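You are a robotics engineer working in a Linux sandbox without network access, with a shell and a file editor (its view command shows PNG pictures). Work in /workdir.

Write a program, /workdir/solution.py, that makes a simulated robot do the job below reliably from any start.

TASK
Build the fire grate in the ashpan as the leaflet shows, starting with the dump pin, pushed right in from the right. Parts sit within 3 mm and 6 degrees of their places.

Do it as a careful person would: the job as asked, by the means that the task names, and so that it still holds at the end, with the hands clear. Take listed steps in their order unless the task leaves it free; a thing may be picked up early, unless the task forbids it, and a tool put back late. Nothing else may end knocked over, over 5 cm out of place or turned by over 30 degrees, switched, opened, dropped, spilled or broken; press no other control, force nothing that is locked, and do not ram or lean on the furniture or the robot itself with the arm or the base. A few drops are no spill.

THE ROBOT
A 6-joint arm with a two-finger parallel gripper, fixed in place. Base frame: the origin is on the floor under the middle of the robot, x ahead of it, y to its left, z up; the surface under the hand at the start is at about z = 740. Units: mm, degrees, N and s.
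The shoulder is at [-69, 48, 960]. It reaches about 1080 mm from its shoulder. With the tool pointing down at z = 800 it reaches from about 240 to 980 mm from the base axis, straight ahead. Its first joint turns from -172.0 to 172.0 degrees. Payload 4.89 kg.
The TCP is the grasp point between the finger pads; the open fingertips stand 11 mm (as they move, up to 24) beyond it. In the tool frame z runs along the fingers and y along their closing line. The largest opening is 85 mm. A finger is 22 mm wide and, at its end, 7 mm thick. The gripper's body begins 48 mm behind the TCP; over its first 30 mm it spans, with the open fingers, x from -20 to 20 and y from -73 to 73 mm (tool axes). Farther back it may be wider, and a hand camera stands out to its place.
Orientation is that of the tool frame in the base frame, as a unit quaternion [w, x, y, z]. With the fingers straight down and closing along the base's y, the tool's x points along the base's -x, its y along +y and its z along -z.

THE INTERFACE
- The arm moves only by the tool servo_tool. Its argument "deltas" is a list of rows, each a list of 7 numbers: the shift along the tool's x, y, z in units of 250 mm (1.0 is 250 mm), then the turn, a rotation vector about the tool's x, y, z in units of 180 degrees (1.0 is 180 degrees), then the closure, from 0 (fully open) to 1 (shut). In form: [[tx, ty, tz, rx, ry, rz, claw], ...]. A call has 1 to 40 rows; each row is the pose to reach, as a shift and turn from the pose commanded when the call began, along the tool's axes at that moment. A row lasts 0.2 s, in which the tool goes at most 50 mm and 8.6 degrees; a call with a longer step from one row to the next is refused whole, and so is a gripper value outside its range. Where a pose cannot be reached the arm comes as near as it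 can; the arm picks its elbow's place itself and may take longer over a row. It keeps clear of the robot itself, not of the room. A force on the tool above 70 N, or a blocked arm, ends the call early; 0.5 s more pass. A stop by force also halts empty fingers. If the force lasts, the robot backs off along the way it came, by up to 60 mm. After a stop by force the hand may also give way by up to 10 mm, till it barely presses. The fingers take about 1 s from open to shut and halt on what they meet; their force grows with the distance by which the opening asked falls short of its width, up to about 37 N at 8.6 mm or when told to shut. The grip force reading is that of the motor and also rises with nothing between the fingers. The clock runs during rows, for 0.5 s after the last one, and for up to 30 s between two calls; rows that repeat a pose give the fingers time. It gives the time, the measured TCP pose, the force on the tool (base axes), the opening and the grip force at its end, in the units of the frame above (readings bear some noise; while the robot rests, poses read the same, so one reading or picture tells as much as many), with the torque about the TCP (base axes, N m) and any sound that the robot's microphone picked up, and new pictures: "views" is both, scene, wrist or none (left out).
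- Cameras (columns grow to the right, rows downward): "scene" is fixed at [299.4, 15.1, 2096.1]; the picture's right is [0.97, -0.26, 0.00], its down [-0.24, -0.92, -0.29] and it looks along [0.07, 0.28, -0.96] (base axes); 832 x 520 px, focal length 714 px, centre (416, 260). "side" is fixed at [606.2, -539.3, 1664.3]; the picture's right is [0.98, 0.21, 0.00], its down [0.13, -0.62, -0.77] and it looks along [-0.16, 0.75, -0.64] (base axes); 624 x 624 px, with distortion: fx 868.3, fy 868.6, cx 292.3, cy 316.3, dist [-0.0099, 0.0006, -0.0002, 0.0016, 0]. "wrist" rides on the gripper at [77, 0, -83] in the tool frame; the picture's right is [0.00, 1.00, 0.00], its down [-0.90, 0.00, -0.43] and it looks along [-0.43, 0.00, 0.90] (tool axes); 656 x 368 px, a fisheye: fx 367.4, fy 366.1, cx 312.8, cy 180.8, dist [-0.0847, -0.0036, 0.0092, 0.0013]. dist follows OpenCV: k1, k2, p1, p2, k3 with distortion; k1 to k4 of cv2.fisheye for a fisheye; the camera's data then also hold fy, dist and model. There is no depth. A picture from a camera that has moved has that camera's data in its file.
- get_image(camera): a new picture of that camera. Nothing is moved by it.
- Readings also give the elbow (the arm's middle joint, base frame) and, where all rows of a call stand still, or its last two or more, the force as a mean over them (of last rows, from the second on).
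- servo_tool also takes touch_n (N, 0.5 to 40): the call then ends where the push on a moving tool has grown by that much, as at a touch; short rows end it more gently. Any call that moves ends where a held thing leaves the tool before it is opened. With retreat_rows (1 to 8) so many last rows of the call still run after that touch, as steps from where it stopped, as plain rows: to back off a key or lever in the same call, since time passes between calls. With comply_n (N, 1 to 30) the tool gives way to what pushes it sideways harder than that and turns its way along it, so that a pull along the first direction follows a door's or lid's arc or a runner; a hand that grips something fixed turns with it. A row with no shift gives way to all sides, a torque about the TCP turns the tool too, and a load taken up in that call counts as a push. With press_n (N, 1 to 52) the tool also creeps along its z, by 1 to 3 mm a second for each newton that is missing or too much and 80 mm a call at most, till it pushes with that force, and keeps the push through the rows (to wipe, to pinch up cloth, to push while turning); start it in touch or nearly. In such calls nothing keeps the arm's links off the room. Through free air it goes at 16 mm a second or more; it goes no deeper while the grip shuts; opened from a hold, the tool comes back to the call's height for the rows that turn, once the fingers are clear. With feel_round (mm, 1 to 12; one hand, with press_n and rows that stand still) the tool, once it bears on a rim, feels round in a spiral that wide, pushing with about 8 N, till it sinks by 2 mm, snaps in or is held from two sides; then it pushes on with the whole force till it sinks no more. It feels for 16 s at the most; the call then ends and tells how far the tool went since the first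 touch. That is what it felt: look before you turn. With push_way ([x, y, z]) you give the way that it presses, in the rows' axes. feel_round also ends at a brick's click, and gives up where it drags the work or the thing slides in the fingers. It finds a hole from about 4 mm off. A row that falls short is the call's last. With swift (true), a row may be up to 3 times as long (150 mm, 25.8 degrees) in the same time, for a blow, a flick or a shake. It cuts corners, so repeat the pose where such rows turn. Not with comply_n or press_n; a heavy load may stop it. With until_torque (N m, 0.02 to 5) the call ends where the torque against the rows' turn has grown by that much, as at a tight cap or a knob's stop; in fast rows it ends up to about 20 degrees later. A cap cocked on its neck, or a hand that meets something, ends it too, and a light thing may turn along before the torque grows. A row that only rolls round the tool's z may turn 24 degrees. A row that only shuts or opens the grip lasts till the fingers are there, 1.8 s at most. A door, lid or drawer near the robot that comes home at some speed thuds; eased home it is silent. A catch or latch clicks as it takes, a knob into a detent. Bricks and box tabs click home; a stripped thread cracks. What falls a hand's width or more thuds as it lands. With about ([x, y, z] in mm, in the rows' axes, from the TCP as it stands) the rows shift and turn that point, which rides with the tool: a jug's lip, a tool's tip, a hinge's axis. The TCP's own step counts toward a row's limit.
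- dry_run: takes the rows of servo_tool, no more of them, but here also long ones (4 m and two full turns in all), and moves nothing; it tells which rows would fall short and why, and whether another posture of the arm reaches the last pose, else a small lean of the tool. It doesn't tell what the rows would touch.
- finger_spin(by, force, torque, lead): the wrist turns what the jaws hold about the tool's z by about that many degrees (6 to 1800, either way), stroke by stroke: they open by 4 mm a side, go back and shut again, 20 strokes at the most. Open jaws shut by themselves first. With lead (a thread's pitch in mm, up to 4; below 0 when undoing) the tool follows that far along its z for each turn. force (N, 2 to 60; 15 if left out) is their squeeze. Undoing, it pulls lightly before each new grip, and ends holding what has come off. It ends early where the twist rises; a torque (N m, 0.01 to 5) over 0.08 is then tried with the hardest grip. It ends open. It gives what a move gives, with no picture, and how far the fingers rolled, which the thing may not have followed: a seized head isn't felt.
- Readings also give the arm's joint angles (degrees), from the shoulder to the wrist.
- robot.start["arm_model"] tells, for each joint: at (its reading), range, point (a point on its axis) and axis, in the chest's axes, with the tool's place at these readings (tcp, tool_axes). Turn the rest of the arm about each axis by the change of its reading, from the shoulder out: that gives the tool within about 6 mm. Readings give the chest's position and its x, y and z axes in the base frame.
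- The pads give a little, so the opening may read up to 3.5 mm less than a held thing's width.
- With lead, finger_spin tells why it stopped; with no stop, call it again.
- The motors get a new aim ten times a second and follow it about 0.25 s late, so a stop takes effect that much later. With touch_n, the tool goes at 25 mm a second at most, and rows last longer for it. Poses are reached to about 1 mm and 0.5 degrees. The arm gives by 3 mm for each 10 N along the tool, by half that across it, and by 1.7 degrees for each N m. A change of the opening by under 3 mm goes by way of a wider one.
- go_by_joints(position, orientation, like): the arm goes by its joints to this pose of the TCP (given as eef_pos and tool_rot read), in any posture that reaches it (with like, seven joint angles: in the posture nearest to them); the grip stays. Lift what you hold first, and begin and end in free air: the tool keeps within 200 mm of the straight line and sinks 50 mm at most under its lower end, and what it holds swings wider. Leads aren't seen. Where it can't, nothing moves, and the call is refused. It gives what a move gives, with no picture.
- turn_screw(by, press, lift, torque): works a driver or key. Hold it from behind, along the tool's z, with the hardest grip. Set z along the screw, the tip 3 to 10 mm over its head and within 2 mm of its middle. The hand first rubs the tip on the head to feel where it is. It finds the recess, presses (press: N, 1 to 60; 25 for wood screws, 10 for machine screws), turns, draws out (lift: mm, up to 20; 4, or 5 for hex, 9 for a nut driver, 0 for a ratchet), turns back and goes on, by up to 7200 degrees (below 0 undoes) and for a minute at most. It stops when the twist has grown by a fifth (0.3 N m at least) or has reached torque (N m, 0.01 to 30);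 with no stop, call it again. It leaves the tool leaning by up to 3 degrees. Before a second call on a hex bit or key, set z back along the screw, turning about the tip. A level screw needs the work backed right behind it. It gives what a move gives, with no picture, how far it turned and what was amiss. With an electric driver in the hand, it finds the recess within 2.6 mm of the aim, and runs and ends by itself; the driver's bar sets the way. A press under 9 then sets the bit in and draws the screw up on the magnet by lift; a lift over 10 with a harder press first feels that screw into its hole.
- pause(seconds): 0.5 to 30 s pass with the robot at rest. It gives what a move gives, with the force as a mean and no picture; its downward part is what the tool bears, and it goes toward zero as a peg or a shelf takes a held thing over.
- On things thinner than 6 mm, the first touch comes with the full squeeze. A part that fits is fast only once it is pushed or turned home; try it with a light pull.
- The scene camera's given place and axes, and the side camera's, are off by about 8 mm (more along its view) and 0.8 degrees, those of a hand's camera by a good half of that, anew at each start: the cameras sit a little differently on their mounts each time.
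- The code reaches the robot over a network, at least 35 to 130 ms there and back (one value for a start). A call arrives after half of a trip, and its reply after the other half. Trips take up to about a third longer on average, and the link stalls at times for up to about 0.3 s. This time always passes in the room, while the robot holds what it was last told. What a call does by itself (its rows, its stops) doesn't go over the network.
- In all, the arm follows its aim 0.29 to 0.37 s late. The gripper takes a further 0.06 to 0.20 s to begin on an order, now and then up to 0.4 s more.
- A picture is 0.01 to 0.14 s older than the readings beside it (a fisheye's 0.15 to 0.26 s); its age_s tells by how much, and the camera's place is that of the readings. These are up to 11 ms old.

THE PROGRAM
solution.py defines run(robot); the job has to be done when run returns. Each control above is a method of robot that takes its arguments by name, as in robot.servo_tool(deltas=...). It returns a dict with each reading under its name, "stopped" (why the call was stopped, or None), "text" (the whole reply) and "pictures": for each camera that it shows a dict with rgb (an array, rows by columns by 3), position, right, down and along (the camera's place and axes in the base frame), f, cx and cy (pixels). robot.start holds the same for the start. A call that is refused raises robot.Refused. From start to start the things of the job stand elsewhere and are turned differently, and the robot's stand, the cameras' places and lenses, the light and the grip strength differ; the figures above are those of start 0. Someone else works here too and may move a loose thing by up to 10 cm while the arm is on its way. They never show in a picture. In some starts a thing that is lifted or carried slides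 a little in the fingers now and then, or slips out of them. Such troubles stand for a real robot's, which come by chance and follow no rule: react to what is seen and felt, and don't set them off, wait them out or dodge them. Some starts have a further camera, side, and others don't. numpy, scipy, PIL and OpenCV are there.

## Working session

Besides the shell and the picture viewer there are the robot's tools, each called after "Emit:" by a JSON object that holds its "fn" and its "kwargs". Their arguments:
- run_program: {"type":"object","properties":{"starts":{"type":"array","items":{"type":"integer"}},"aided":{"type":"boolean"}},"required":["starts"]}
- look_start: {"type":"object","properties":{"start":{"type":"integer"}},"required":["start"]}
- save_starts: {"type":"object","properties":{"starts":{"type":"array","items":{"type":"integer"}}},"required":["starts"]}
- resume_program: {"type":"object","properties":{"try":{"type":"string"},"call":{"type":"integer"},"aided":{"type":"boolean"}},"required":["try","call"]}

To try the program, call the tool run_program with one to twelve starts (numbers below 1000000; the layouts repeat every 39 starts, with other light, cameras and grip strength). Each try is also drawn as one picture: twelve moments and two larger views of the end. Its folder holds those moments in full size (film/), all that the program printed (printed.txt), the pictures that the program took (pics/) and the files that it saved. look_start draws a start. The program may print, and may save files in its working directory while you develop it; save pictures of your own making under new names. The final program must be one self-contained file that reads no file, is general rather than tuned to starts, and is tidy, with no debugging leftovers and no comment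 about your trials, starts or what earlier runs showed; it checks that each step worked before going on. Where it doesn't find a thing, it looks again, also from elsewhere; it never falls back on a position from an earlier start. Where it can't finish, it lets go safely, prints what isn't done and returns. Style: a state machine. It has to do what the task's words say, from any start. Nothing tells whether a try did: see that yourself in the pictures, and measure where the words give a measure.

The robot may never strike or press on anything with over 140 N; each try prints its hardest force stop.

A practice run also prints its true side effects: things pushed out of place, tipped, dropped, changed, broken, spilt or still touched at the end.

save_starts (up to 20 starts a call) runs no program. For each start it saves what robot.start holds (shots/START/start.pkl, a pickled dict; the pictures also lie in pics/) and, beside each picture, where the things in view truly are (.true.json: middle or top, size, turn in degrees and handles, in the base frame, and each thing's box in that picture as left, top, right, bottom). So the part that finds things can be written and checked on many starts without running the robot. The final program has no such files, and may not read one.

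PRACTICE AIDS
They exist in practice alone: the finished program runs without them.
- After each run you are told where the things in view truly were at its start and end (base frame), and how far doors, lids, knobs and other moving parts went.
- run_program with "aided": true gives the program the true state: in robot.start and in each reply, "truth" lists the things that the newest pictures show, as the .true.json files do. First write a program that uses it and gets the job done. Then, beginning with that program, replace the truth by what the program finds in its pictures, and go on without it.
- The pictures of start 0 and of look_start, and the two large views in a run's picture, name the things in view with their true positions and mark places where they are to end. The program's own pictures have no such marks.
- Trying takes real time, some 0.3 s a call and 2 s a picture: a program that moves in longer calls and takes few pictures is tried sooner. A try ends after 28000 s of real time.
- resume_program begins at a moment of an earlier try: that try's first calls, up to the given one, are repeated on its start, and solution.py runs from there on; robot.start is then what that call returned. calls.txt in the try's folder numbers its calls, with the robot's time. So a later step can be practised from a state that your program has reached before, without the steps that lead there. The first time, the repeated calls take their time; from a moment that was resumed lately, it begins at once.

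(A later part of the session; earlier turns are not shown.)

Emit:
{"fn": "run_program", "kwargs": {"starts": [222,223,224,225,226,227,228,229,230,231,232,233]}}

```text
start 222: the program ran to its end; ended at 1139 s after 671 calls; force stops 0; side effects: none; picture: runs/034_start222/film.png
truly, at the start (base frame, mm): tall side bar middle [272.0, 739.0, 768.0], turned -45.0 degrees; grey fire bar middle [143.0, 742.0, 754.0], turned -138.0 degrees; grey fire bar middle [251.0, 760.0, 764.0], turned -45.0 degrees; grey fire bar middle [380.0, 584.0, 743.0], turned 128.0 degrees; grey fire bar middle [373.0, 449.0, 754.0], turned -26.0 degrees; grey fire bar middle [406.0, 738.0, 754.0], turned -137.0 degrees; grey fire bar middle [252.0, 859.0, 754.0], turned -47.0 degrees; tall side bar middle [336.0, 675.0, 768.0], turned -45.0 degrees; toothed bearer middle [647.0, 456.0, 759.0], turned -45.0 degrees; toothed bearer middle [679.0, 488.0, 759.0], turned -45.0 degrees; red damper middle [707.0, 516.0, 779.0], turned -45.0 degrees; dump pin middle [644.0, 302.0, 746.0], turned -152.0 degrees; steel fire arch middle [479.0, 742.0, 760.0], turned 144.0 degrees; brass hanger nut middle [682.0, 258.0, 745.0], turned -45.0 degrees
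truly, at the end (base frame, mm): tall side bar middle [463.0, 596.0, 798.0], turned -45.0 degrees; grey fire bar middle [481.0, 578.0, 794.0], turned 135.0 degrees; grey fire bar middle [472.0, 588.0, 794.0], turned -45.0 degrees; grey fire bar middle [499.0, 561.0, 794.0], turned -45.0 degrees; grey fire bar middle [490.0, 570.0, 794.0], turned -45.0 degrees; grey fire bar middle [508.0, 553.0, 794.0], turned 135.0 degrees; grey fire bar middle [517.0, 543.0, 794.0], turned -45.0 degrees; tall side bar middle [525.0, 535.0, 798.0], turned -45.0 degrees; toothed bearer middle [463.0, 534.0, 783.0], turned -45.0 degrees; toothed bearer middle [527.0, 598.0, 783.0], turned 135.0 degrees; red damper middle [435.0, 505.0, 781.0], turned -45.0 degrees; dump pin middle [468.0, 529.0, 767.0], turned -45.0 degrees; steel fire arch middle [530.0, 601.0, 818.0], turned 135.0 degrees; fire grate leaflet middle [675.0, 768.0, 873.0], turned -42.0 degrees; red spring buckle middle [824.0, 364.0, 765.0], turned -39.0 degrees; red clamp block middle [778.0, 318.0, 744.0], turned -52.0 degrees
CARRY: the part has slipped out
CARRY: the fingers do not hold the part

start 223: the program ran to its end; ended at 1623 s after 1218 calls; force stops 0; side effects: none; picture: runs/034_start223/film.png
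truly, at the start (base frame, mm): tall side bar middle [480.0, -665.0, 768.0], turned 180.0 degrees; grey fire bar middle [576.0, -767.0, 754.0], turned 16.0 degrees; grey fire bar middle [608.0, -611.0, 754.0], turned -8.0 degrees; grey fire bar middle [247.0, -588.0, 754.0], turned -103.0 degrees; grey fire bar middle [360.0, -531.0, 754.0], turned 90.0 degrees; grey fire bar middle [360.0, -665.0, 764.0], turned -180.0 degrees; grey fire bar middle [198.0, -783.0, 762.0], turned 88.0 degrees; tall side bar middle [390.0, -665.0, 768.0], turned 180.0 degrees; toothed bearer middle [15.0, -730.0, 759.0], turned 180.0 degrees; toothed bearer middle [15.0, -775.0, 759.0], turned 180.0 degrees; red damper middle [15.0, -814.0, 779.0], turned 180.0 degrees; dump pin middle [-93.0, -595.0, 746.0], turned -65.0 degrees; steel fire arch middle [358.0, -825.0, 760.0], turned -10.0 degrees
truly, at the end (base frame, mm): tall side bar middle [243.0, -701.0, 798.0], turned 180.0 degrees; grey fire bar middle [169.0, -701.0, 794.0], turned 0.0 degrees; grey fire bar middle [219.0, -699.0, 794.0], turned 0.0 degrees; grey fire bar middle [181.0, -699.0, 794.0], turned 0.0 degrees; grey fire bar middle [206.0, -699.0, 794.0], turned -180.0 degrees; grey fire bar middle [231.0, -700.0, 794.0], turned -180.0 degrees; grey fire bar middle [193.0, -699.0, 794.0], turned 0.0 degrees; tall side bar middle [156.0, -700.0, 798.0], turned -180.0 degrees; toothed bearer middle [200.0, -745.0, 783.0], turned 0.0 degrees; toothed bearer middle [200.0, -655.0, 783.0], turned -180.0 degrees; red damper middle [200.0, -615.0, 781.0], turned -180.0 degrees; dump pin middle [193.0, -655.0, 767.0], turned -180.0 degrees; steel fire arch middle [200.0, -750.0, 818.0], turned 180.0 degrees; fire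 grate leaflet middle [168.0, -984.0, 873.0], turned -180.0 degrees; red spring buckle middle [-175.0, -790.0, 765.0], turned -174.0 degrees; red clamp block middle [-175.0, -725.0, 744.0], turned 173.0 degrees
GRASP: the part is caught, or has slipped out
CARRY: the part has slipped out
SURVEY: the arm fell short
CARRY: the part has slipped out
CARRY: the part has slipped out
INSERT: the part does not go into its seat

start 224: the program ran to its end; ended at 710 s after 462 calls; force stops 0; side effects: none; picture: runs/034_start224/film.png
truly, at the start (base frame, mm): tall side bar middle [237.0, 633.0, 768.0], turned -45.0 degrees; grey fire bar middle [310.0, 418.0, 748.0], turned -25.0 degrees; grey fire bar middle [257.0, 744.0, 754.0], turned 45.0 degrees; grey fire bar middle [215.0, 505.0, 754.0], turned 35.0 degrees; grey fire bar middle [147.0, 723.0, 754.0], turned 125.0 degrees; grey fire bar middle [446.0, 248.0, 754.0], turned -120.0 degrees; grey fire bar middle [343.0, 527.0, 764.0], turned -45.0 degrees; tall side bar middle [301.0, 569.0, 768.0], turned -45.0 degrees; toothed bearer middle [612.0, 350.0, 759.0], turned -45.0 degrees; toothed bearer middle [643.0, 382.0, 759.0], turned -45.0 degrees; red damper middle [671.0, 410.0, 779.0], turned -45.0 degrees; dump pin middle [609.0, 207.0, 746.0], turned 57.0 degrees; steel fire arch middle [492.0, 582.0, 760.0], turned -29.0 degrees; brass hanger nut middle [647.0, 152.0, 745.0], turned -45.0 degrees; brass hanger nut middle [682.0, 117.0, 745.0], turned -45.0 degrees; steel centre nut middle [704.0, 173.0, 746.0], turned -45.0 degrees
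truly, at the end (base frame, mm): tall side bar middle [428.0, 490.0, 798.0], turned -45.0 degrees; grey fire bar middle [464.0, 455.0, 794.0], turned -45.0 degrees; grey fire bar middle [472.0, 446.0, 794.0], turned -45.0 degrees; grey fire bar middle [481.0, 438.0, 794.0], turned -45.0 degrees; grey fire bar middle [446.0, 472.0, 794.0], turned 135.0 degrees; grey fire bar middle [455.0, 465.0, 794.0], turned -45.0 degrees; grey fire bar middle [438.0, 482.0, 794.0], turned -45.0 degrees; tall side bar middle [491.0, 429.0, 798.0], turned -45.0 degrees; toothed bearer middle [428.0, 428.0, 783.0], turned -45.0 degrees; toothed bearer middle [491.0, 491.0, 783.0], turned -45.0 degrees; red damper middle [400.0, 400.0, 781.0], turned -45.0 degrees; dump pin middle [432.0, 423.0, 767.0], turned -45.0 degrees; steel fire arch middle [495.0, 495.0, 818.0], turned -45.0 degrees; fire grate leaflet middle [616.0, 679.0, 873.0], turned -46.0 degrees; brass hanger nut middle [647.0, 152.0, 745.0], turned -45.0 degrees; red clamp block middle [742.0, 212.0, 744.0], turned -52.0 degrees

start 225: the program ran to its end; ended at 1036 s after 658 calls; force stops 0; side effects: none; picture: runs/034_start225/film.png
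truly, at the start (base frame, mm): tall side bar middle [378.0, 633.0, 768.0], turned -45.0 degrees; grey fire bar middle [336.0, 675.0, 764.0], turned -45.0 degrees; grey fire bar middle [291.0, 675.0, 754.0], turned 137.0 degrees; grey fire bar middle [252.0, 709.0, 754.0], turned -42.0 degrees; grey fire bar middle [421.0, 590.0, 764.0], turned -45.0 degrees; grey fire bar middle [367.0, 450.0, 754.0], turned -51.0 degrees; grey fire bar middle [446.0, 412.0, 755.0], turned 126.0 degrees; tall side bar middle [442.0, 569.0, 768.0], turned -45.0 degrees; toothed bearer middle [753.0, 350.0, 759.0], turned -45.0 degrees; toothed bearer middle [785.0, 382.0, 759.0], turned -45.0 degrees; red damper middle [813.0, 410.0, 779.0], turned -45.0 degrees; dump pin middle [731.0, 442.0, 746.0], turned -136.0 degrees; steel fire arch middle [502.0, 680.0, 760.0], turned 146.0 degrees
truly, at the end (base frame, mm): tall side bar middle [571.0, 490.0, 798.0], turned -45.0 degrees; grey fire bar middle [580.0, 482.0, 794.0], turned -45.0 degrees; grey fire bar middle [615.0, 446.0, 794.0], turned 135.0 degrees; grey fire bar middle [623.0, 437.0, 794.0], turned -45.0 degrees; grey fire bar middle [605.0, 454.0, 794.0], turned -45.0 degrees; grey fire bar middle [597.0, 463.0, 794.0], turned -45.0 degrees; grey fire bar middle [588.0, 472.0, 794.0], turned 135.0 degrees; tall side bar middle [632.0, 429.0, 798.0], turned -45.0 degrees; toothed bearer middle [570.0, 428.0, 783.0], turned -45.0 degrees; toothed bearer middle [633.0, 491.0, 783.0], turned 135.0 degrees; red damper middle [540.0, 400.0, 781.0], turned -45.0 degrees; dump pin middle [574.0, 423.0, 767.0], turned -45.0 degrees; steel fire arch middle [636.0, 495.0, 818.0], turned 135.0 degrees; fire grate leaflet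 middle [798.0, 657.0, 873.0], turned -45.0 degrees; red spring buckle middle [930.0, 258.0, 765.0], turned -39.0 degrees; red clamp block middle [884.0, 212.0, 744.0], turned -52.0 degrees
CARRY: the part has slipped out
CARRY: the part has slipped out
CARRY: the part has slipped out

start 226: the program ran to its end; ended at 749 s after 460 calls; force stops 0; side effects: none; picture: runs/034_start226/film.png
truly, at the start (base frame, mm): tall side bar middle [272.0, 668.0, 768.0], turned -45.0 degrees; grey fire bar middle [212.0, 776.0, 754.0], turned -110.0 degrees; grey fire bar middle [156.0, 685.0, 754.0], turned 6.0 degrees; grey fire bar middle [346.0, 369.0, 754.0], turned 78.0 degrees; grey fire bar middle [237.0, 559.0, 754.0], turned 34.0 degrees; grey fire bar middle [567.0, 591.0, 754.0], turned 40.0 degrees; grey fire bar middle [455.0, 261.0, 754.0], turned -162.0 degrees; tall side bar middle [336.0, 605.0, 768.0], turned -45.0 degrees; toothed bearer middle [647.0, 385.0, 759.0], turned -45.0 degrees; toothed bearer middle [679.0, 417.0, 759.0], turned -45.0 degrees; red damper middle [707.0, 445.0, 779.0], turned -45.0 degrees; dump pin middle [639.0, 260.0, 748.0], turned -22.0 degrees; steel fire arch middle [416.0, 694.0, 760.0], turned -43.0 degrees
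truly, at the end (base frame, mm): tall side bar middle [465.0, 526.0, 798.0], turned -45.0 degrees; grey fire bar middle [482.0, 508.0, 794.0], turned -45.0 degrees; grey fire bar middle [509.0, 482.0, 794.0], turned -45.0 degrees; grey fire bar middle [473.0, 516.0, 794.0], turned 135.0 degrees; grey fire bar middle [517.0, 472.0, 794.0], turned -45.0 degrees; grey fire bar middle [500.0, 490.0, 794.0], turned 135.0 degrees; grey fire bar middle [490.0, 499.0, 794.0], turned -45.0 degrees; tall side bar middle [526.0, 464.0, 798.0], turned -45.0 degrees; toothed bearer middle [463.0, 463.0, 783.0], turned -45.0 degrees; toothed bearer middle [527.0, 527.0, 783.0], turned -45.0 degrees; red damper middle [435.0, 434.0, 781.0], turned -45.0 degrees; dump pin middle [468.0, 458.0, 767.0], turned -45.0 degrees; steel fire arch middle [530.0, 530.0, 818.0], turned -45.0 degrees; fire grate leaflet middle [696.0, 648.0, 873.0], turned -45.0 degrees; brass hanger nut middle [682.0, 187.0, 745.0], turned -45.0 degrees; red clamp block middle [778.0, 248.0, 744.0], turned -52.0 degrees
VERIFY: a part has left its place

start 227: the program ran to its end; ended at 933 s after 576 calls; force stops 0; side effects: none; picture: runs/034_start227/film.png
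truly, at the start (base frame, mm): tall side bar middle [378.0, 633.0, 768.0], turned -45.0 degrees; grey fire bar middle [336.0, 675.0, 764.0], turned -45.0 degrees; grey fire bar middle [462.0, 455.0, 754.0], turned -33.0 degrees; grey fire bar middle [309.0, 565.0, 754.0], turned 49.0 degrees; grey fire bar middle [293.0, 757.0, 754.0], turned 149.0 degrees; grey fire bar middle [554.0, 638.0, 754.0], turned -49.0 degrees; grey fire bar middle [515.0, 300.0, 754.0], turned -164.0 degrees; tall side bar middle [442.0, 569.0, 768.0], turned -45.0 degrees; toothed bearer middle [753.0, 350.0, 759.0], turned -45.0 degrees; toothed bearer middle [785.0, 382.0, 759.0], turned -45.0 degrees; red damper middle [813.0, 410.0, 779.0], turned -45.0 degrees; dump pin middle [744.0, 238.0, 746.0], turned -24.0 degrees; steel fire arch middle [463.0, 743.0, 760.0], turned 108.0 degrees
truly, at the end (base frame, mm): tall side bar middle [570.0, 491.0, 798.0], turned -45.0 degrees; grey fire bar middle [579.0, 482.0, 794.0], turned -45.0 degrees; grey fire bar middle [605.0, 454.0, 794.0], turned -45.0 degrees; grey fire bar middle [615.0, 447.0, 794.0], turned -45.0 degrees; grey fire bar middle [623.0, 438.0, 794.0], turned 135.0 degrees; grey fire bar middle [588.0, 473.0, 794.0], turned -45.0 degrees; grey fire bar middle [597.0, 463.0, 794.0], turned 135.0 degrees; tall side bar middle [632.0, 429.0, 798.0], turned -45.0 degrees; toothed bearer middle [569.0, 428.0, 783.0], turned -45.0 degrees; toothed bearer middle [633.0, 491.0, 783.0], turned -45.0 degrees; red damper middle [540.0, 400.0, 781.0], turned -45.0 degrees; dump pin middle [574.0, 423.0, 767.0], turned -45.0 degrees; steel fire arch middle [636.0, 495.0, 818.0], turned 135.0 degrees; fire grate leaflet middle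 [798.0, 657.0, 873.0], turned -45.0 degrees; red spring buckle middle [930.0, 258.0, 765.0], turned -39.0 degrees; red clamp block middle [884.0, 212.0, 744.0], turned -52.0 degrees
CHECK: the fire bar in notch 3 is not in its place

start 228: the program ran to its end; ended at 709 s after 419 calls; force stops 0; side effects: none; picture: runs/034_start228/film.png
truly, at the start (base frame, mm): tall side bar middle [449.0, 562.0, 768.0], turned -45.0 degrees; grey fire bar middle [698.0, 510.0, 759.0], turned 110.0 degrees; grey fire bar middle [520.0, 670.0, 754.0], turned -46.0 degrees; grey fire bar middle [542.0, 390.0, 754.0], turned -50.0 degrees; grey fire bar middle [491.0, 520.0, 764.0], turned -45.0 degrees; grey fire bar middle [340.0, 592.0, 754.0], turned 145.0 degrees; grey fire bar middle [564.0, 250.0, 754.0], turned -132.0 degrees; tall side bar middle [513.0, 499.0, 768.0], turned -45.0 degrees; toothed bearer middle [824.0, 279.0, 759.0], turned -45.0 degrees; toothed bearer middle [856.0, 311.0, 759.0], turned -45.0 degrees; red damper middle [884.0, 339.0, 779.0], turned -45.0 degrees; dump pin middle [730.0, 220.0, 748.0], turned 62.0 degrees; steel fire arch middle [601.0, 616.0, 760.0], turned -31.0 degrees; brass hanger nut middle [859.0, 81.0, 745.0], turned -45.0 degrees; brass hanger nut middle [894.0, 46.0, 745.0], turned -45.0 degrees; steel centre nut middle [916.0, 103.0, 746.0], turned -45.0 degrees
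truly, at the end (base frame, mm): tall side bar middle [640.0, 419.0, 798.0], turned -45.0 degrees; grey fire bar middle [694.0, 366.0, 794.0], turned 135.0 degrees; grey fire bar middle [659.0, 402.0, 794.0], turned -45.0 degrees; grey fire bar middle [686.0, 376.0, 794.0], turned -45.0 degrees; grey fire bar middle [650.0, 411.0, 794.0], turned -45.0 degrees; grey fire bar middle [676.0, 384.0, 794.0], turned 135.0 degrees; grey fire bar middle [668.0, 393.0, 794.0], turned -45.0 degrees; tall side bar middle [703.0, 358.0, 798.0], turned -45.0 degrees; toothed bearer middle [640.0, 357.0, 783.0], turned -45.0 degrees; toothed bearer middle [704.0, 421.0, 783.0], turned -45.0 degrees; red damper middle [612.0, 328.0, 781.0], turned -45.0 degrees; dump pin middle [644.0, 352.0, 767.0], turned -45.0 degrees; steel fire arch middle [707.0, 425.0, 818.0], turned -45.0 degrees; fire grate leaflet middle [869.0, 586.0, 873.0], turned -45.0 degrees; red spring buckle middle [1001.0, 187.0, 765.0], turned -39.0 degrees; red clamp block middle [955.0, 141.0, 744.0], turned -52.0 degrees

start 229: the program ran to its end; ended at 666 s after 447 calls; force stops 0; side effects: none; picture: runs/034_start229/film.png
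truly, at the start (base frame, mm): tall side bar middle [308.0, 562.0, 768.0], turned -45.0 degrees; grey fire bar middle [427.0, 704.0, 754.0], turned 17.0 degrees; grey fire bar middle [168.0, 611.0, 754.0], turned 121.0 degrees; grey fire bar middle [337.0, 669.0, 754.0], turned 45.0 degrees; grey fire bar middle [415.0, 316.0, 754.0], turned -125.0 degrees; grey fire bar middle [392.0, 477.0, 764.0], turned -45.0 degrees; grey fire bar middle [334.0, 322.0, 754.0], turned 39.0 degrees; tall side bar middle [371.0, 499.0, 768.0], turned -45.0 degrees; toothed bearer middle [682.0, 279.0, 759.0], turned -45.0 degrees; toothed bearer middle [714.0, 311.0, 759.0], turned -45.0 degrees; red damper middle [742.0, 339.0, 779.0], turned -45.0 degrees; dump pin middle [618.0, 73.0, 746.0], turned 165.0 degrees; steel fire arch middle [507.0, 547.0, 760.0], turned 147.0 degrees
truly, at the end (base frame, mm): tall side bar middle [499.0, 419.0, 798.0], turned -45.0 degrees; grey fire bar middle [545.0, 376.0, 794.0], turned -45.0 degrees; grey fire bar middle [518.0, 402.0, 794.0], turned 135.0 degrees; grey fire bar middle [535.0, 384.0, 794.0], turned -45.0 degrees; grey fire bar middle [553.0, 367.0, 794.0], turned -45.0 degrees; grey fire bar middle [509.0, 411.0, 794.0], turned -45.0 degrees; grey fire bar middle [527.0, 394.0, 794.0], turned -45.0 degrees; tall side bar middle [561.0, 358.0, 798.0], turned -45.0 degrees; toothed bearer middle [499.0, 356.0, 783.0], turned -45.0 degrees; toothed bearer middle [563.0, 421.0, 783.0], turned -45.0 degrees; red damper middle [470.0, 328.0, 781.0], turned -45.0 degrees; dump pin middle [503.0, 353.0, 767.0], turned -45.0 degrees; steel fire arch middle [566.0, 424.0, 818.0], turned 135.0 degrees; fire grate leaflet middle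 [723.0, 562.0, 873.0], turned -41.0 degrees; brass hanger nut middle [718.0, 81.0, 745.0], turned -45.0 degrees; red clamp block middle [813.0, 141.0, 744.0], turned -52.0 degrees

start 230: the program ran to its end; ended at 747 s after 480 calls; force stops 0; side effects: none; picture: runs/034_start230/film.png
truly, at the start (base frame, mm): tall side bar middle [343.0, 668.0, 768.0], turned -45.0 degrees; grey fire bar middle [387.0, 448.0, 754.0], turned -102.0 degrees; grey fire bar middle [271.0, 736.0, 757.0], turned 21.0 degrees; grey fire bar middle [513.0, 572.0, 754.0], turned 143.0 degrees; grey fire bar middle [246.0, 617.0, 754.0], turned 57.0 degrees; grey fire bar middle [630.0, 320.0, 754.0], turned 36.0 degrees; grey fire bar middle [549.0, 469.0, 765.0], turned 120.0 degrees; tall side bar middle [407.0, 605.0, 768.0], turned -45.0 degrees; toothed bearer middle [718.0, 385.0, 759.0], turned -45.0 degrees; toothed bearer middle [750.0, 417.0, 759.0], turned -45.0 degrees; red damper middle [777.0, 445.0, 779.0], turned -45.0 degrees; dump pin middle [699.0, 221.0, 746.0], turned -148.0 degrees; steel fire arch middle [436.0, 756.0, 760.0], turned -61.0 degrees; brass hanger nut middle [753.0, 187.0, 745.0], turned -45.0 degrees; brass hanger nut middle [788.0, 152.0, 745.0], turned -45.0 degrees; brass axlebox cover middle [829.0, 115.0, 756.0], turned -45.0 degrees
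truly, at the end (base frame, mm): tall side bar middle [536.0, 526.0, 798.0], turned -45.0 degrees; grey fire bar middle [589.0, 473.0, 794.0], turned -45.0 degrees; grey fire bar middle [562.0, 499.0, 794.0], turned -45.0 degrees; grey fire bar middle [570.0, 491.0, 794.0], turned 135.0 degrees; grey fire bar middle [552.0, 508.0, 794.0], turned -45.0 degrees; grey fire bar middle [543.0, 516.0, 794.0], turned 135.0 degrees; grey fire bar middle [578.0, 482.0, 794.0], turned 135.0 degrees; tall side bar middle [596.0, 464.0, 798.0], turned -45.0 degrees; toothed bearer middle [534.0, 463.0, 783.0], turned -45.0 degrees; toothed bearer middle [598.0, 527.0, 783.0], turned -45.0 degrees; red damper middle [506.0, 434.0, 781.0], turned -45.0 degrees; dump pin middle [538.0, 459.0, 767.0], turned -45.0 degrees; steel fire arch middle [601.0, 530.0, 818.0], turned -45.0 degrees; fire grate leaflet middle [781.0, 671.0, 873.0], turned -44.0 degrees; red spring buckle middle [894.0, 293.0, 765.0], turned -39.0 degrees; red clamp block middle [849.0, 248.0, 744.0], turned -52.0 degrees

start 231: the program ran to its end; ended at 789 s after 516 calls; force stops 0; side effects: none; picture: runs/034_start231/film.png
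truly, at the start (base frame, mm): tall side bar middle [308.0, 633.0, 768.0], turned -45.0 degrees; grey fire bar middle [223.0, 756.0, 754.0], turned -13.0 degrees; grey fire bar middle [456.0, 620.0, 754.0], turned -134.0 degrees; grey fire bar middle [288.0, 752.0, 743.0], turned 132.0 degrees; grey fire bar middle [350.0, 590.0, 764.0], turned -45.0 degrees; grey fire bar middle [256.0, 525.0, 754.0], turned -143.0 degrees; grey fire bar middle [356.0, 422.0, 754.0], turned 81.0 degrees; tall side bar middle [371.0, 569.0, 768.0], turned -45.0 degrees; toothed bearer middle [682.0, 350.0, 759.0], turned -45.0 degrees; toothed bearer middle [714.0, 382.0, 759.0], turned -45.0 degrees; red damper middle [742.0, 410.0, 779.0], turned -45.0 degrees; dump pin middle [534.0, 267.0, 746.0], turned 143.0 degrees; steel fire arch middle [477.0, 695.0, 760.0], turned 138.0 degrees
truly, at the end (base frame, mm): tall side bar middle [498.0, 490.0, 798.0], turned -45.0 degrees; grey fire bar middle [544.0, 447.0, 794.0], turned -45.0 degrees; grey fire bar middle [552.0, 438.0, 794.0], turned 135.0 degrees; grey fire bar middle [534.0, 456.0, 794.0], turned 135.0 degrees; grey fire bar middle [508.0, 482.0, 794.0], turned -45.0 degrees; grey fire bar middle [526.0, 465.0, 794.0], turned 135.0 degrees; grey fire bar middle [516.0, 473.0, 794.0], turned 135.0 degrees; tall side bar middle [561.0, 430.0, 798.0], turned -45.0 degrees; toothed bearer middle [498.0, 428.0, 783.0], turned -45.0 degrees; toothed bearer middle [562.0, 491.0, 783.0], turned -45.0 degrees; red damper middle [471.0, 399.0, 781.0], turned -45.0 degrees; dump pin middle [503.0, 423.0, 767.0], turned -45.0 degrees; steel fire arch middle [566.0, 495.0, 818.0], turned 135.0 degrees; fire grate leaflet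 middle [727.0, 657.0, 873.0], turned -45.0 degrees; red spring buckle middle [859.0, 258.0, 765.0], turned -39.0 degrees; red clamp block middle [813.0, 212.0, 744.0], turned -52.0 degrees

start 232: the program ran to its end; ended at 832 s after 552 calls; force stops 0; side effects: none; picture: runs/034_start232/film.png
truly, at the start (base frame, mm): tall side bar middle [378.0, 562.0, 768.0], turned -45.0 degrees; grey fire bar middle [302.0, 687.0, 754.0], turned -108.0 degrees; grey fire bar middle [357.0, 583.0, 764.0], turned -45.0 degrees; grey fire bar middle [400.0, 541.0, 764.0], turned -45.0 degrees; grey fire bar middle [462.0, 360.0, 754.0], turned 18.0 degrees; grey fire bar middle [463.0, 477.0, 764.0], turned -45.0 degrees; grey fire bar middle [693.0, 471.0, 754.0], turned -141.0 degrees; tall side bar middle [442.0, 499.0, 768.0], turned -45.0 degrees; toothed bearer middle [753.0, 279.0, 759.0], turned -45.0 degrees; toothed bearer middle [785.0, 311.0, 759.0], turned -45.0 degrees; red damper middle [813.0, 339.0, 779.0], turned -45.0 degrees; dump pin middle [637.0, 151.0, 748.0], turned 50.0 degrees; steel fire arch middle [488.0, 616.0, 760.0], turned -56.0 degrees; brass hanger nut middle [788.0, 81.0, 745.0], turned -45.0 degrees; brass hanger nut middle [824.0, 46.0, 745.0], turned -45.0 degrees; steel centre nut middle [845.0, 103.0, 746.0], turned -45.0 degrees
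truly, at the end (base frame, mm): tall side bar middle [569.0, 419.0, 798.0], turned -45.0 degrees; grey fire bar middle [587.0, 402.0, 794.0], turned 135.0 degrees; grey fire bar middle [579.0, 412.0, 794.0], turned -45.0 degrees; grey fire bar middle [597.0, 394.0, 794.0], turned -45.0 degrees; grey fire bar middle [614.0, 376.0, 794.0], turned -45.0 degrees; grey fire bar middle [622.0, 366.0, 794.0], turned -45.0 degrees; grey fire bar middle [605.0, 384.0, 794.0], turned 135.0 degrees; tall side bar middle [632.0, 358.0, 798.0], turned -45.0 degrees; toothed bearer middle [569.0, 357.0, 783.0], turned -45.0 degrees; toothed bearer middle [633.0, 421.0, 783.0], turned -45.0 degrees; red damper middle [541.0, 328.0, 781.0], turned -45.0 degrees; dump pin middle [574.0, 352.0, 767.0], turned -45.0 degrees; steel fire arch middle [636.0, 424.0, 818.0], turned -45.0 degrees; fire grate leaflet middle [838.0, 548.0, 873.0], turned -46.0 degrees; red spring buckle middle [930.0, 187.0, 765.0], turned -39.0 degrees; red clamp block middle [884.0, 141.0, 744.0], turned -52.0 degrees
CARRY: the part has slipped out
CARRY: the part has slipped out

start 233: the program ran to its end; ended at 927 s after 628 calls; force stops 0; side effects: none; picture: runs/034_start233/film.png
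truly, at the start (base frame, mm): tall side bar middle [597.0, -343.0, 768.0], turned -135.0 degrees; grey fire bar middle [641.0, -237.0, 754.0], turned -152.0 degrees; grey fire bar middle [619.0, -322.0, 764.0], turned -135.0 degrees; grey fire bar middle [397.0, -391.0, 754.0], turned -46.0 degrees; grey fire bar middle [734.0, -313.0, 754.0], turned -46.0 degrees; grey fire bar middle [486.0, -680.0, 754.0], turned -25.0 degrees; grey fire bar middle [418.0, -456.0, 762.0], turned 112.0 degrees; tall side bar middle [534.0, -407.0, 768.0], turned -135.0 degrees; toothed bearer middle [315.0, -718.0, 759.0], turned -135.0 degrees; toothed bearer middle [346.0, -750.0, 759.0], turned -135.0 degrees; red damper middle [374.0, -778.0, 779.0], turned -135.0 degrees; dump pin middle [233.0, -684.0, 746.0], turned -157.0 degrees; steel fire arch middle [609.0, -514.0, 760.0], turned -145.0 degrees; brass hanger nut middle [117.0, -753.0, 745.0], turned -135.0 degrees; brass hanger nut middle [81.0, -788.0, 745.0], turned -135.0 degrees; brass axlebox cover middle [44.0, -829.0, 756.0], turned -135.0 degrees
truly, at the end (base frame, mm): tall side bar middle [455.0, -536.0, 798.0], turned -135.0 degrees; grey fire bar middle [420.0, -570.0, 794.0], turned -135.0 degrees; grey fire bar middle [447.0, -544.0, 794.0], turned -135.0 degrees; grey fire bar middle [429.0, -562.0, 794.0], turned -135.0 degrees; grey fire bar middle [402.0, -588.0, 794.0], turned -135.0 degrees; grey fire bar middle [437.0, -552.0, 794.0], turned -135.0 degrees; grey fire bar middle [411.0, -579.0, 794.0], turned 45.0 degrees; tall side bar middle [393.0, -596.0, 798.0], turned -135.0 degrees; toothed bearer middle [393.0, -534.0, 783.0], turned -135.0 degrees; toothed bearer middle [456.0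, -597.0, 783.0], turned -135.0 degrees; red damper middle [364.0, -505.0, 781.0], turned -135.0 degrees; dump pin middle [388.0, -539.0, 767.0], turned -135.0 degrees; steel fire arch middle [459.0, -601.0, 818.0], turned -135.0 degrees; fire grate leaflet middle [587.0, -791.0, 873.0], turned -136.0 degrees; red spring buckle middle [223.0, -895.0, 765.0], turned -129.0 degrees; red clamp block middle [177.0, -849.0, 744.0], turned -142.0 degrees
CARRY: the part has slipped out
CARRY: the part has slipped out
```

```bash
cd /workdir && cat > end034.txt <<'EOF'
222: 463 596 798 -45;481 578 794 135;472 588 794 -45;499 561 794 -45;490 570 794 -45;508 553 794 135;517 543 794 -45;525 535 798 -45;463 534 783 -45;527 598 783 135;435 505 781 -45;468 529 767 -45;530 601 818 135
223: 243 -701 798 180;169 -701 794 0;219 -699 794 0;181 -699 794 0;206 -699 794 -180;231 -700 794 -180;193 -699 794 0;156 -700 798 -180;200 -745 783 0;200 -655 783 -180;200 -615 781 -180;193 -655 767 -180;200 -750 818 180
224: 428 490 798 -45;464 455 794 -45;472 446 794 -45;481 438 794 -45;446 472 794 135;455 465 794 -45;438 482 794 -45;491 429 798 -45;428 428 783 -45;491 491 783 -45;400 400 781 -45;432 423 767 -45;495 495 818 -45
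225: 571 490 798 -45;580 482 794 -45;615 446 794 135;623 437 794 -45;605 454 794 -45;597 463 794 -45;588 472 794 135;632 429 798 -45;570 428 783 -45;633 491 783 135;540 400 781 -45;574 423 767 -45;636 495 818 135
226: 465 526 798 -45;482 508 794 -45;509 482 794 -45;473 516 794 135;517 472 794 -45;500 490 794 135;490 499 794 -45;526 464 798 -45;463 463 783 -45;527 527 783 -45;435 434 781 -45;468 458 767 -45;530 530 818 -45
227: 570 491 798 -45;579 482 794 -45;605 454 794 -45;615 447 794 -45;623 438 794 135;588 473 794 -45;597 463 794 135;632 429 798 -45;569 428 783 -45;633 491 783 -45;540 400 781 -45;574 423 767 -45;636 495 818 135
228: 640 419 798 -45;694 366 794 135;659 402 794 -45;686 376 794 -45;650 411 794 -45;676 384 794 135;668 393 794 -45;703 358 798 -45;640 357 783 -45;704 421 783 -45;612 328 781 -45;644 352 767 -45;707 425 818 -45
229: 499 419 798 -45;545 376 794 -45;518 402 794 135;535 384 794 -45;553 367 794 -45;509 411 794 -45;527 394 794 -45;561 358 798 -45;499 356 783 -45;563 421 783 -45;470 328 781 -45;503 353 767 -45;566 424 818 135
230: 536 526 798 -45;589 473 794 -45;562 499 794 -45;570 491 794 135;552 508 794 -45;543 516 794 135;578 482 794 135;596 464 798 -45;534 463 783 -45;598 527 783 -45;506 434 781 -45;538 459 767 -45;601 530 818 -45
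231: 498 490 798 -45;544 447 794 -45;552 438 794 135;534 456 794 135;508 482 794 -45;526 465 794 135;516 473 794 135;561 430 798 -45;498 428 783 -45;562 491 783 -45;471 399 781 -45;503 423 767 -45;566 495 818 135
232: 569 419 798 -45;587 402 794 135;579 412 794 -45;597 394 794 -45;614 376 794 -45;622 366 794 -45;605 384 794 135;632 358 798 -45;569 357 783 -45;633 421 783 -45;541 328 781 -45;574 352 767 -45;636 424 818 -45
233: 455 -536 798 -135;420 -570 794 -135;447 -544 794 -135;429 -562 794 -135;402 -588 794 -135;437 -552 794 -135;411 -579 794 45;393 -596 798 -135;393 -534 783 -135;456 -597 783 -135;364 -505 781 -135;388 -539 767 -135;459 -601 818 -135
EOF
cat score.py; python3 score.py end034.txt; cmp solution.py tidy_034.py && echo same; ls
```

```text
"""score.py FILE: lines 'start: x y z yaw; ...' in the order side, 6 grey, side, 2 bearers, damper, pin, arch"""
from load import *
ORDER=[SIDE_BAR]+[FIRE_BAR]*6+[SIDE_BAR,BEARER,BEARER,DAMPER,PIN,ARCH]
for line in open(sys.argv[1]):
    s,rest=line.split(':');K=true_kit(int(s));rows=[list(map(float,r.split())) for r in rest.split(';')];assert len(rows)==13
    used=set();worst=(0,'');wy=0
    for sh,r in zip(ORDER,rows):
        c=apply(inverse(K),r[:3])
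        d,seat=min(((length(c-apply(t.pose,(sh.low+sh.high)/2)),t) for t in SEATS if t.shape is sh),key=lambda e:e[0])
        used.add(seat.name);worst=max(worst,(d,seat.name))
        dy=r[3]-heading(K[:,0]);wy=max(wy,abs(wrapped(dy)) if sh in (PIN,DAMPER) else abs(wrapped(2*dy))/2)
    print(s,'seats',len(used),'worst %.1f mm (%s)'%worst,'yaw %.0f'%wy)
222 seats 13 worst 1.6 mm (the left side bar) yaw 0
223 seats 13 worst 1.8 mm (the left side bar) yaw 0
224 seats 13 worst 1.5 mm (the right side bar) yaw 0
225 seats 13 worst 1.8 mm (the fire bar in notch 5) yaw 0
226 seats 13 worst 1.4 mm (the dump pin) yaw 0
227 seats 13 worst 1.8 mm (the fire bar in notch 5) yaw 0
228 seats 13 worst 1.6 mm (the left side bar) yaw 0
229 seats 13 worst 1.9 mm (the fire bar in notch 6) yaw 0
230 seats 13 worst 2.2 mm (the fire bar in notch 7) yaw 0
231 seats 13 worst 1.6 mm (the left side bar) yaw 0
232 seats 13 worst 1.6 mm (the left side bar) yaw 0
233 seats 13 worst 1.8 mm (the left side bar) yaw 0
same
__pycache__
a.py
b.py
ba.py
build.sh
cal0.pkl
common.py
dev_log.py
dev_probe.py
dev_survey.py
dev_trace.py
drops.py
e.py
e1.py
e2.py
e3.py
e4.py
e5.py
e6.py
e7.py
ed.py
end029.txt
end034.txt
explib.py
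fitgeo.py
g.sh
geoP.pkl
keep
load.py
m.png
meas.py
mkposes.py
mkresume.py
moved.py
o.png
p221.pkl
par.sh
pics
poses.pkl
proto.py
rp.py
rq.py
runs
score.py
shots
slides.py
solution.py
src
src_v22
src_v28
src_v29
start0
sv.py
t1.py
t2.py
t_218.py
t_221.py
t_221b.py
t_221c.py
t_221d.py
t_91.py
t_93.py
t_94.py
t_a.py
t_cal.py
t_d0.py
t_find.py
t_ik.py
t_parts.py
t_plan.py
t_seat.py
t_seat2.py
t_seat3.py
t_seq.py
tidy_029.py
tidy_034.py
tr.sh
v
```

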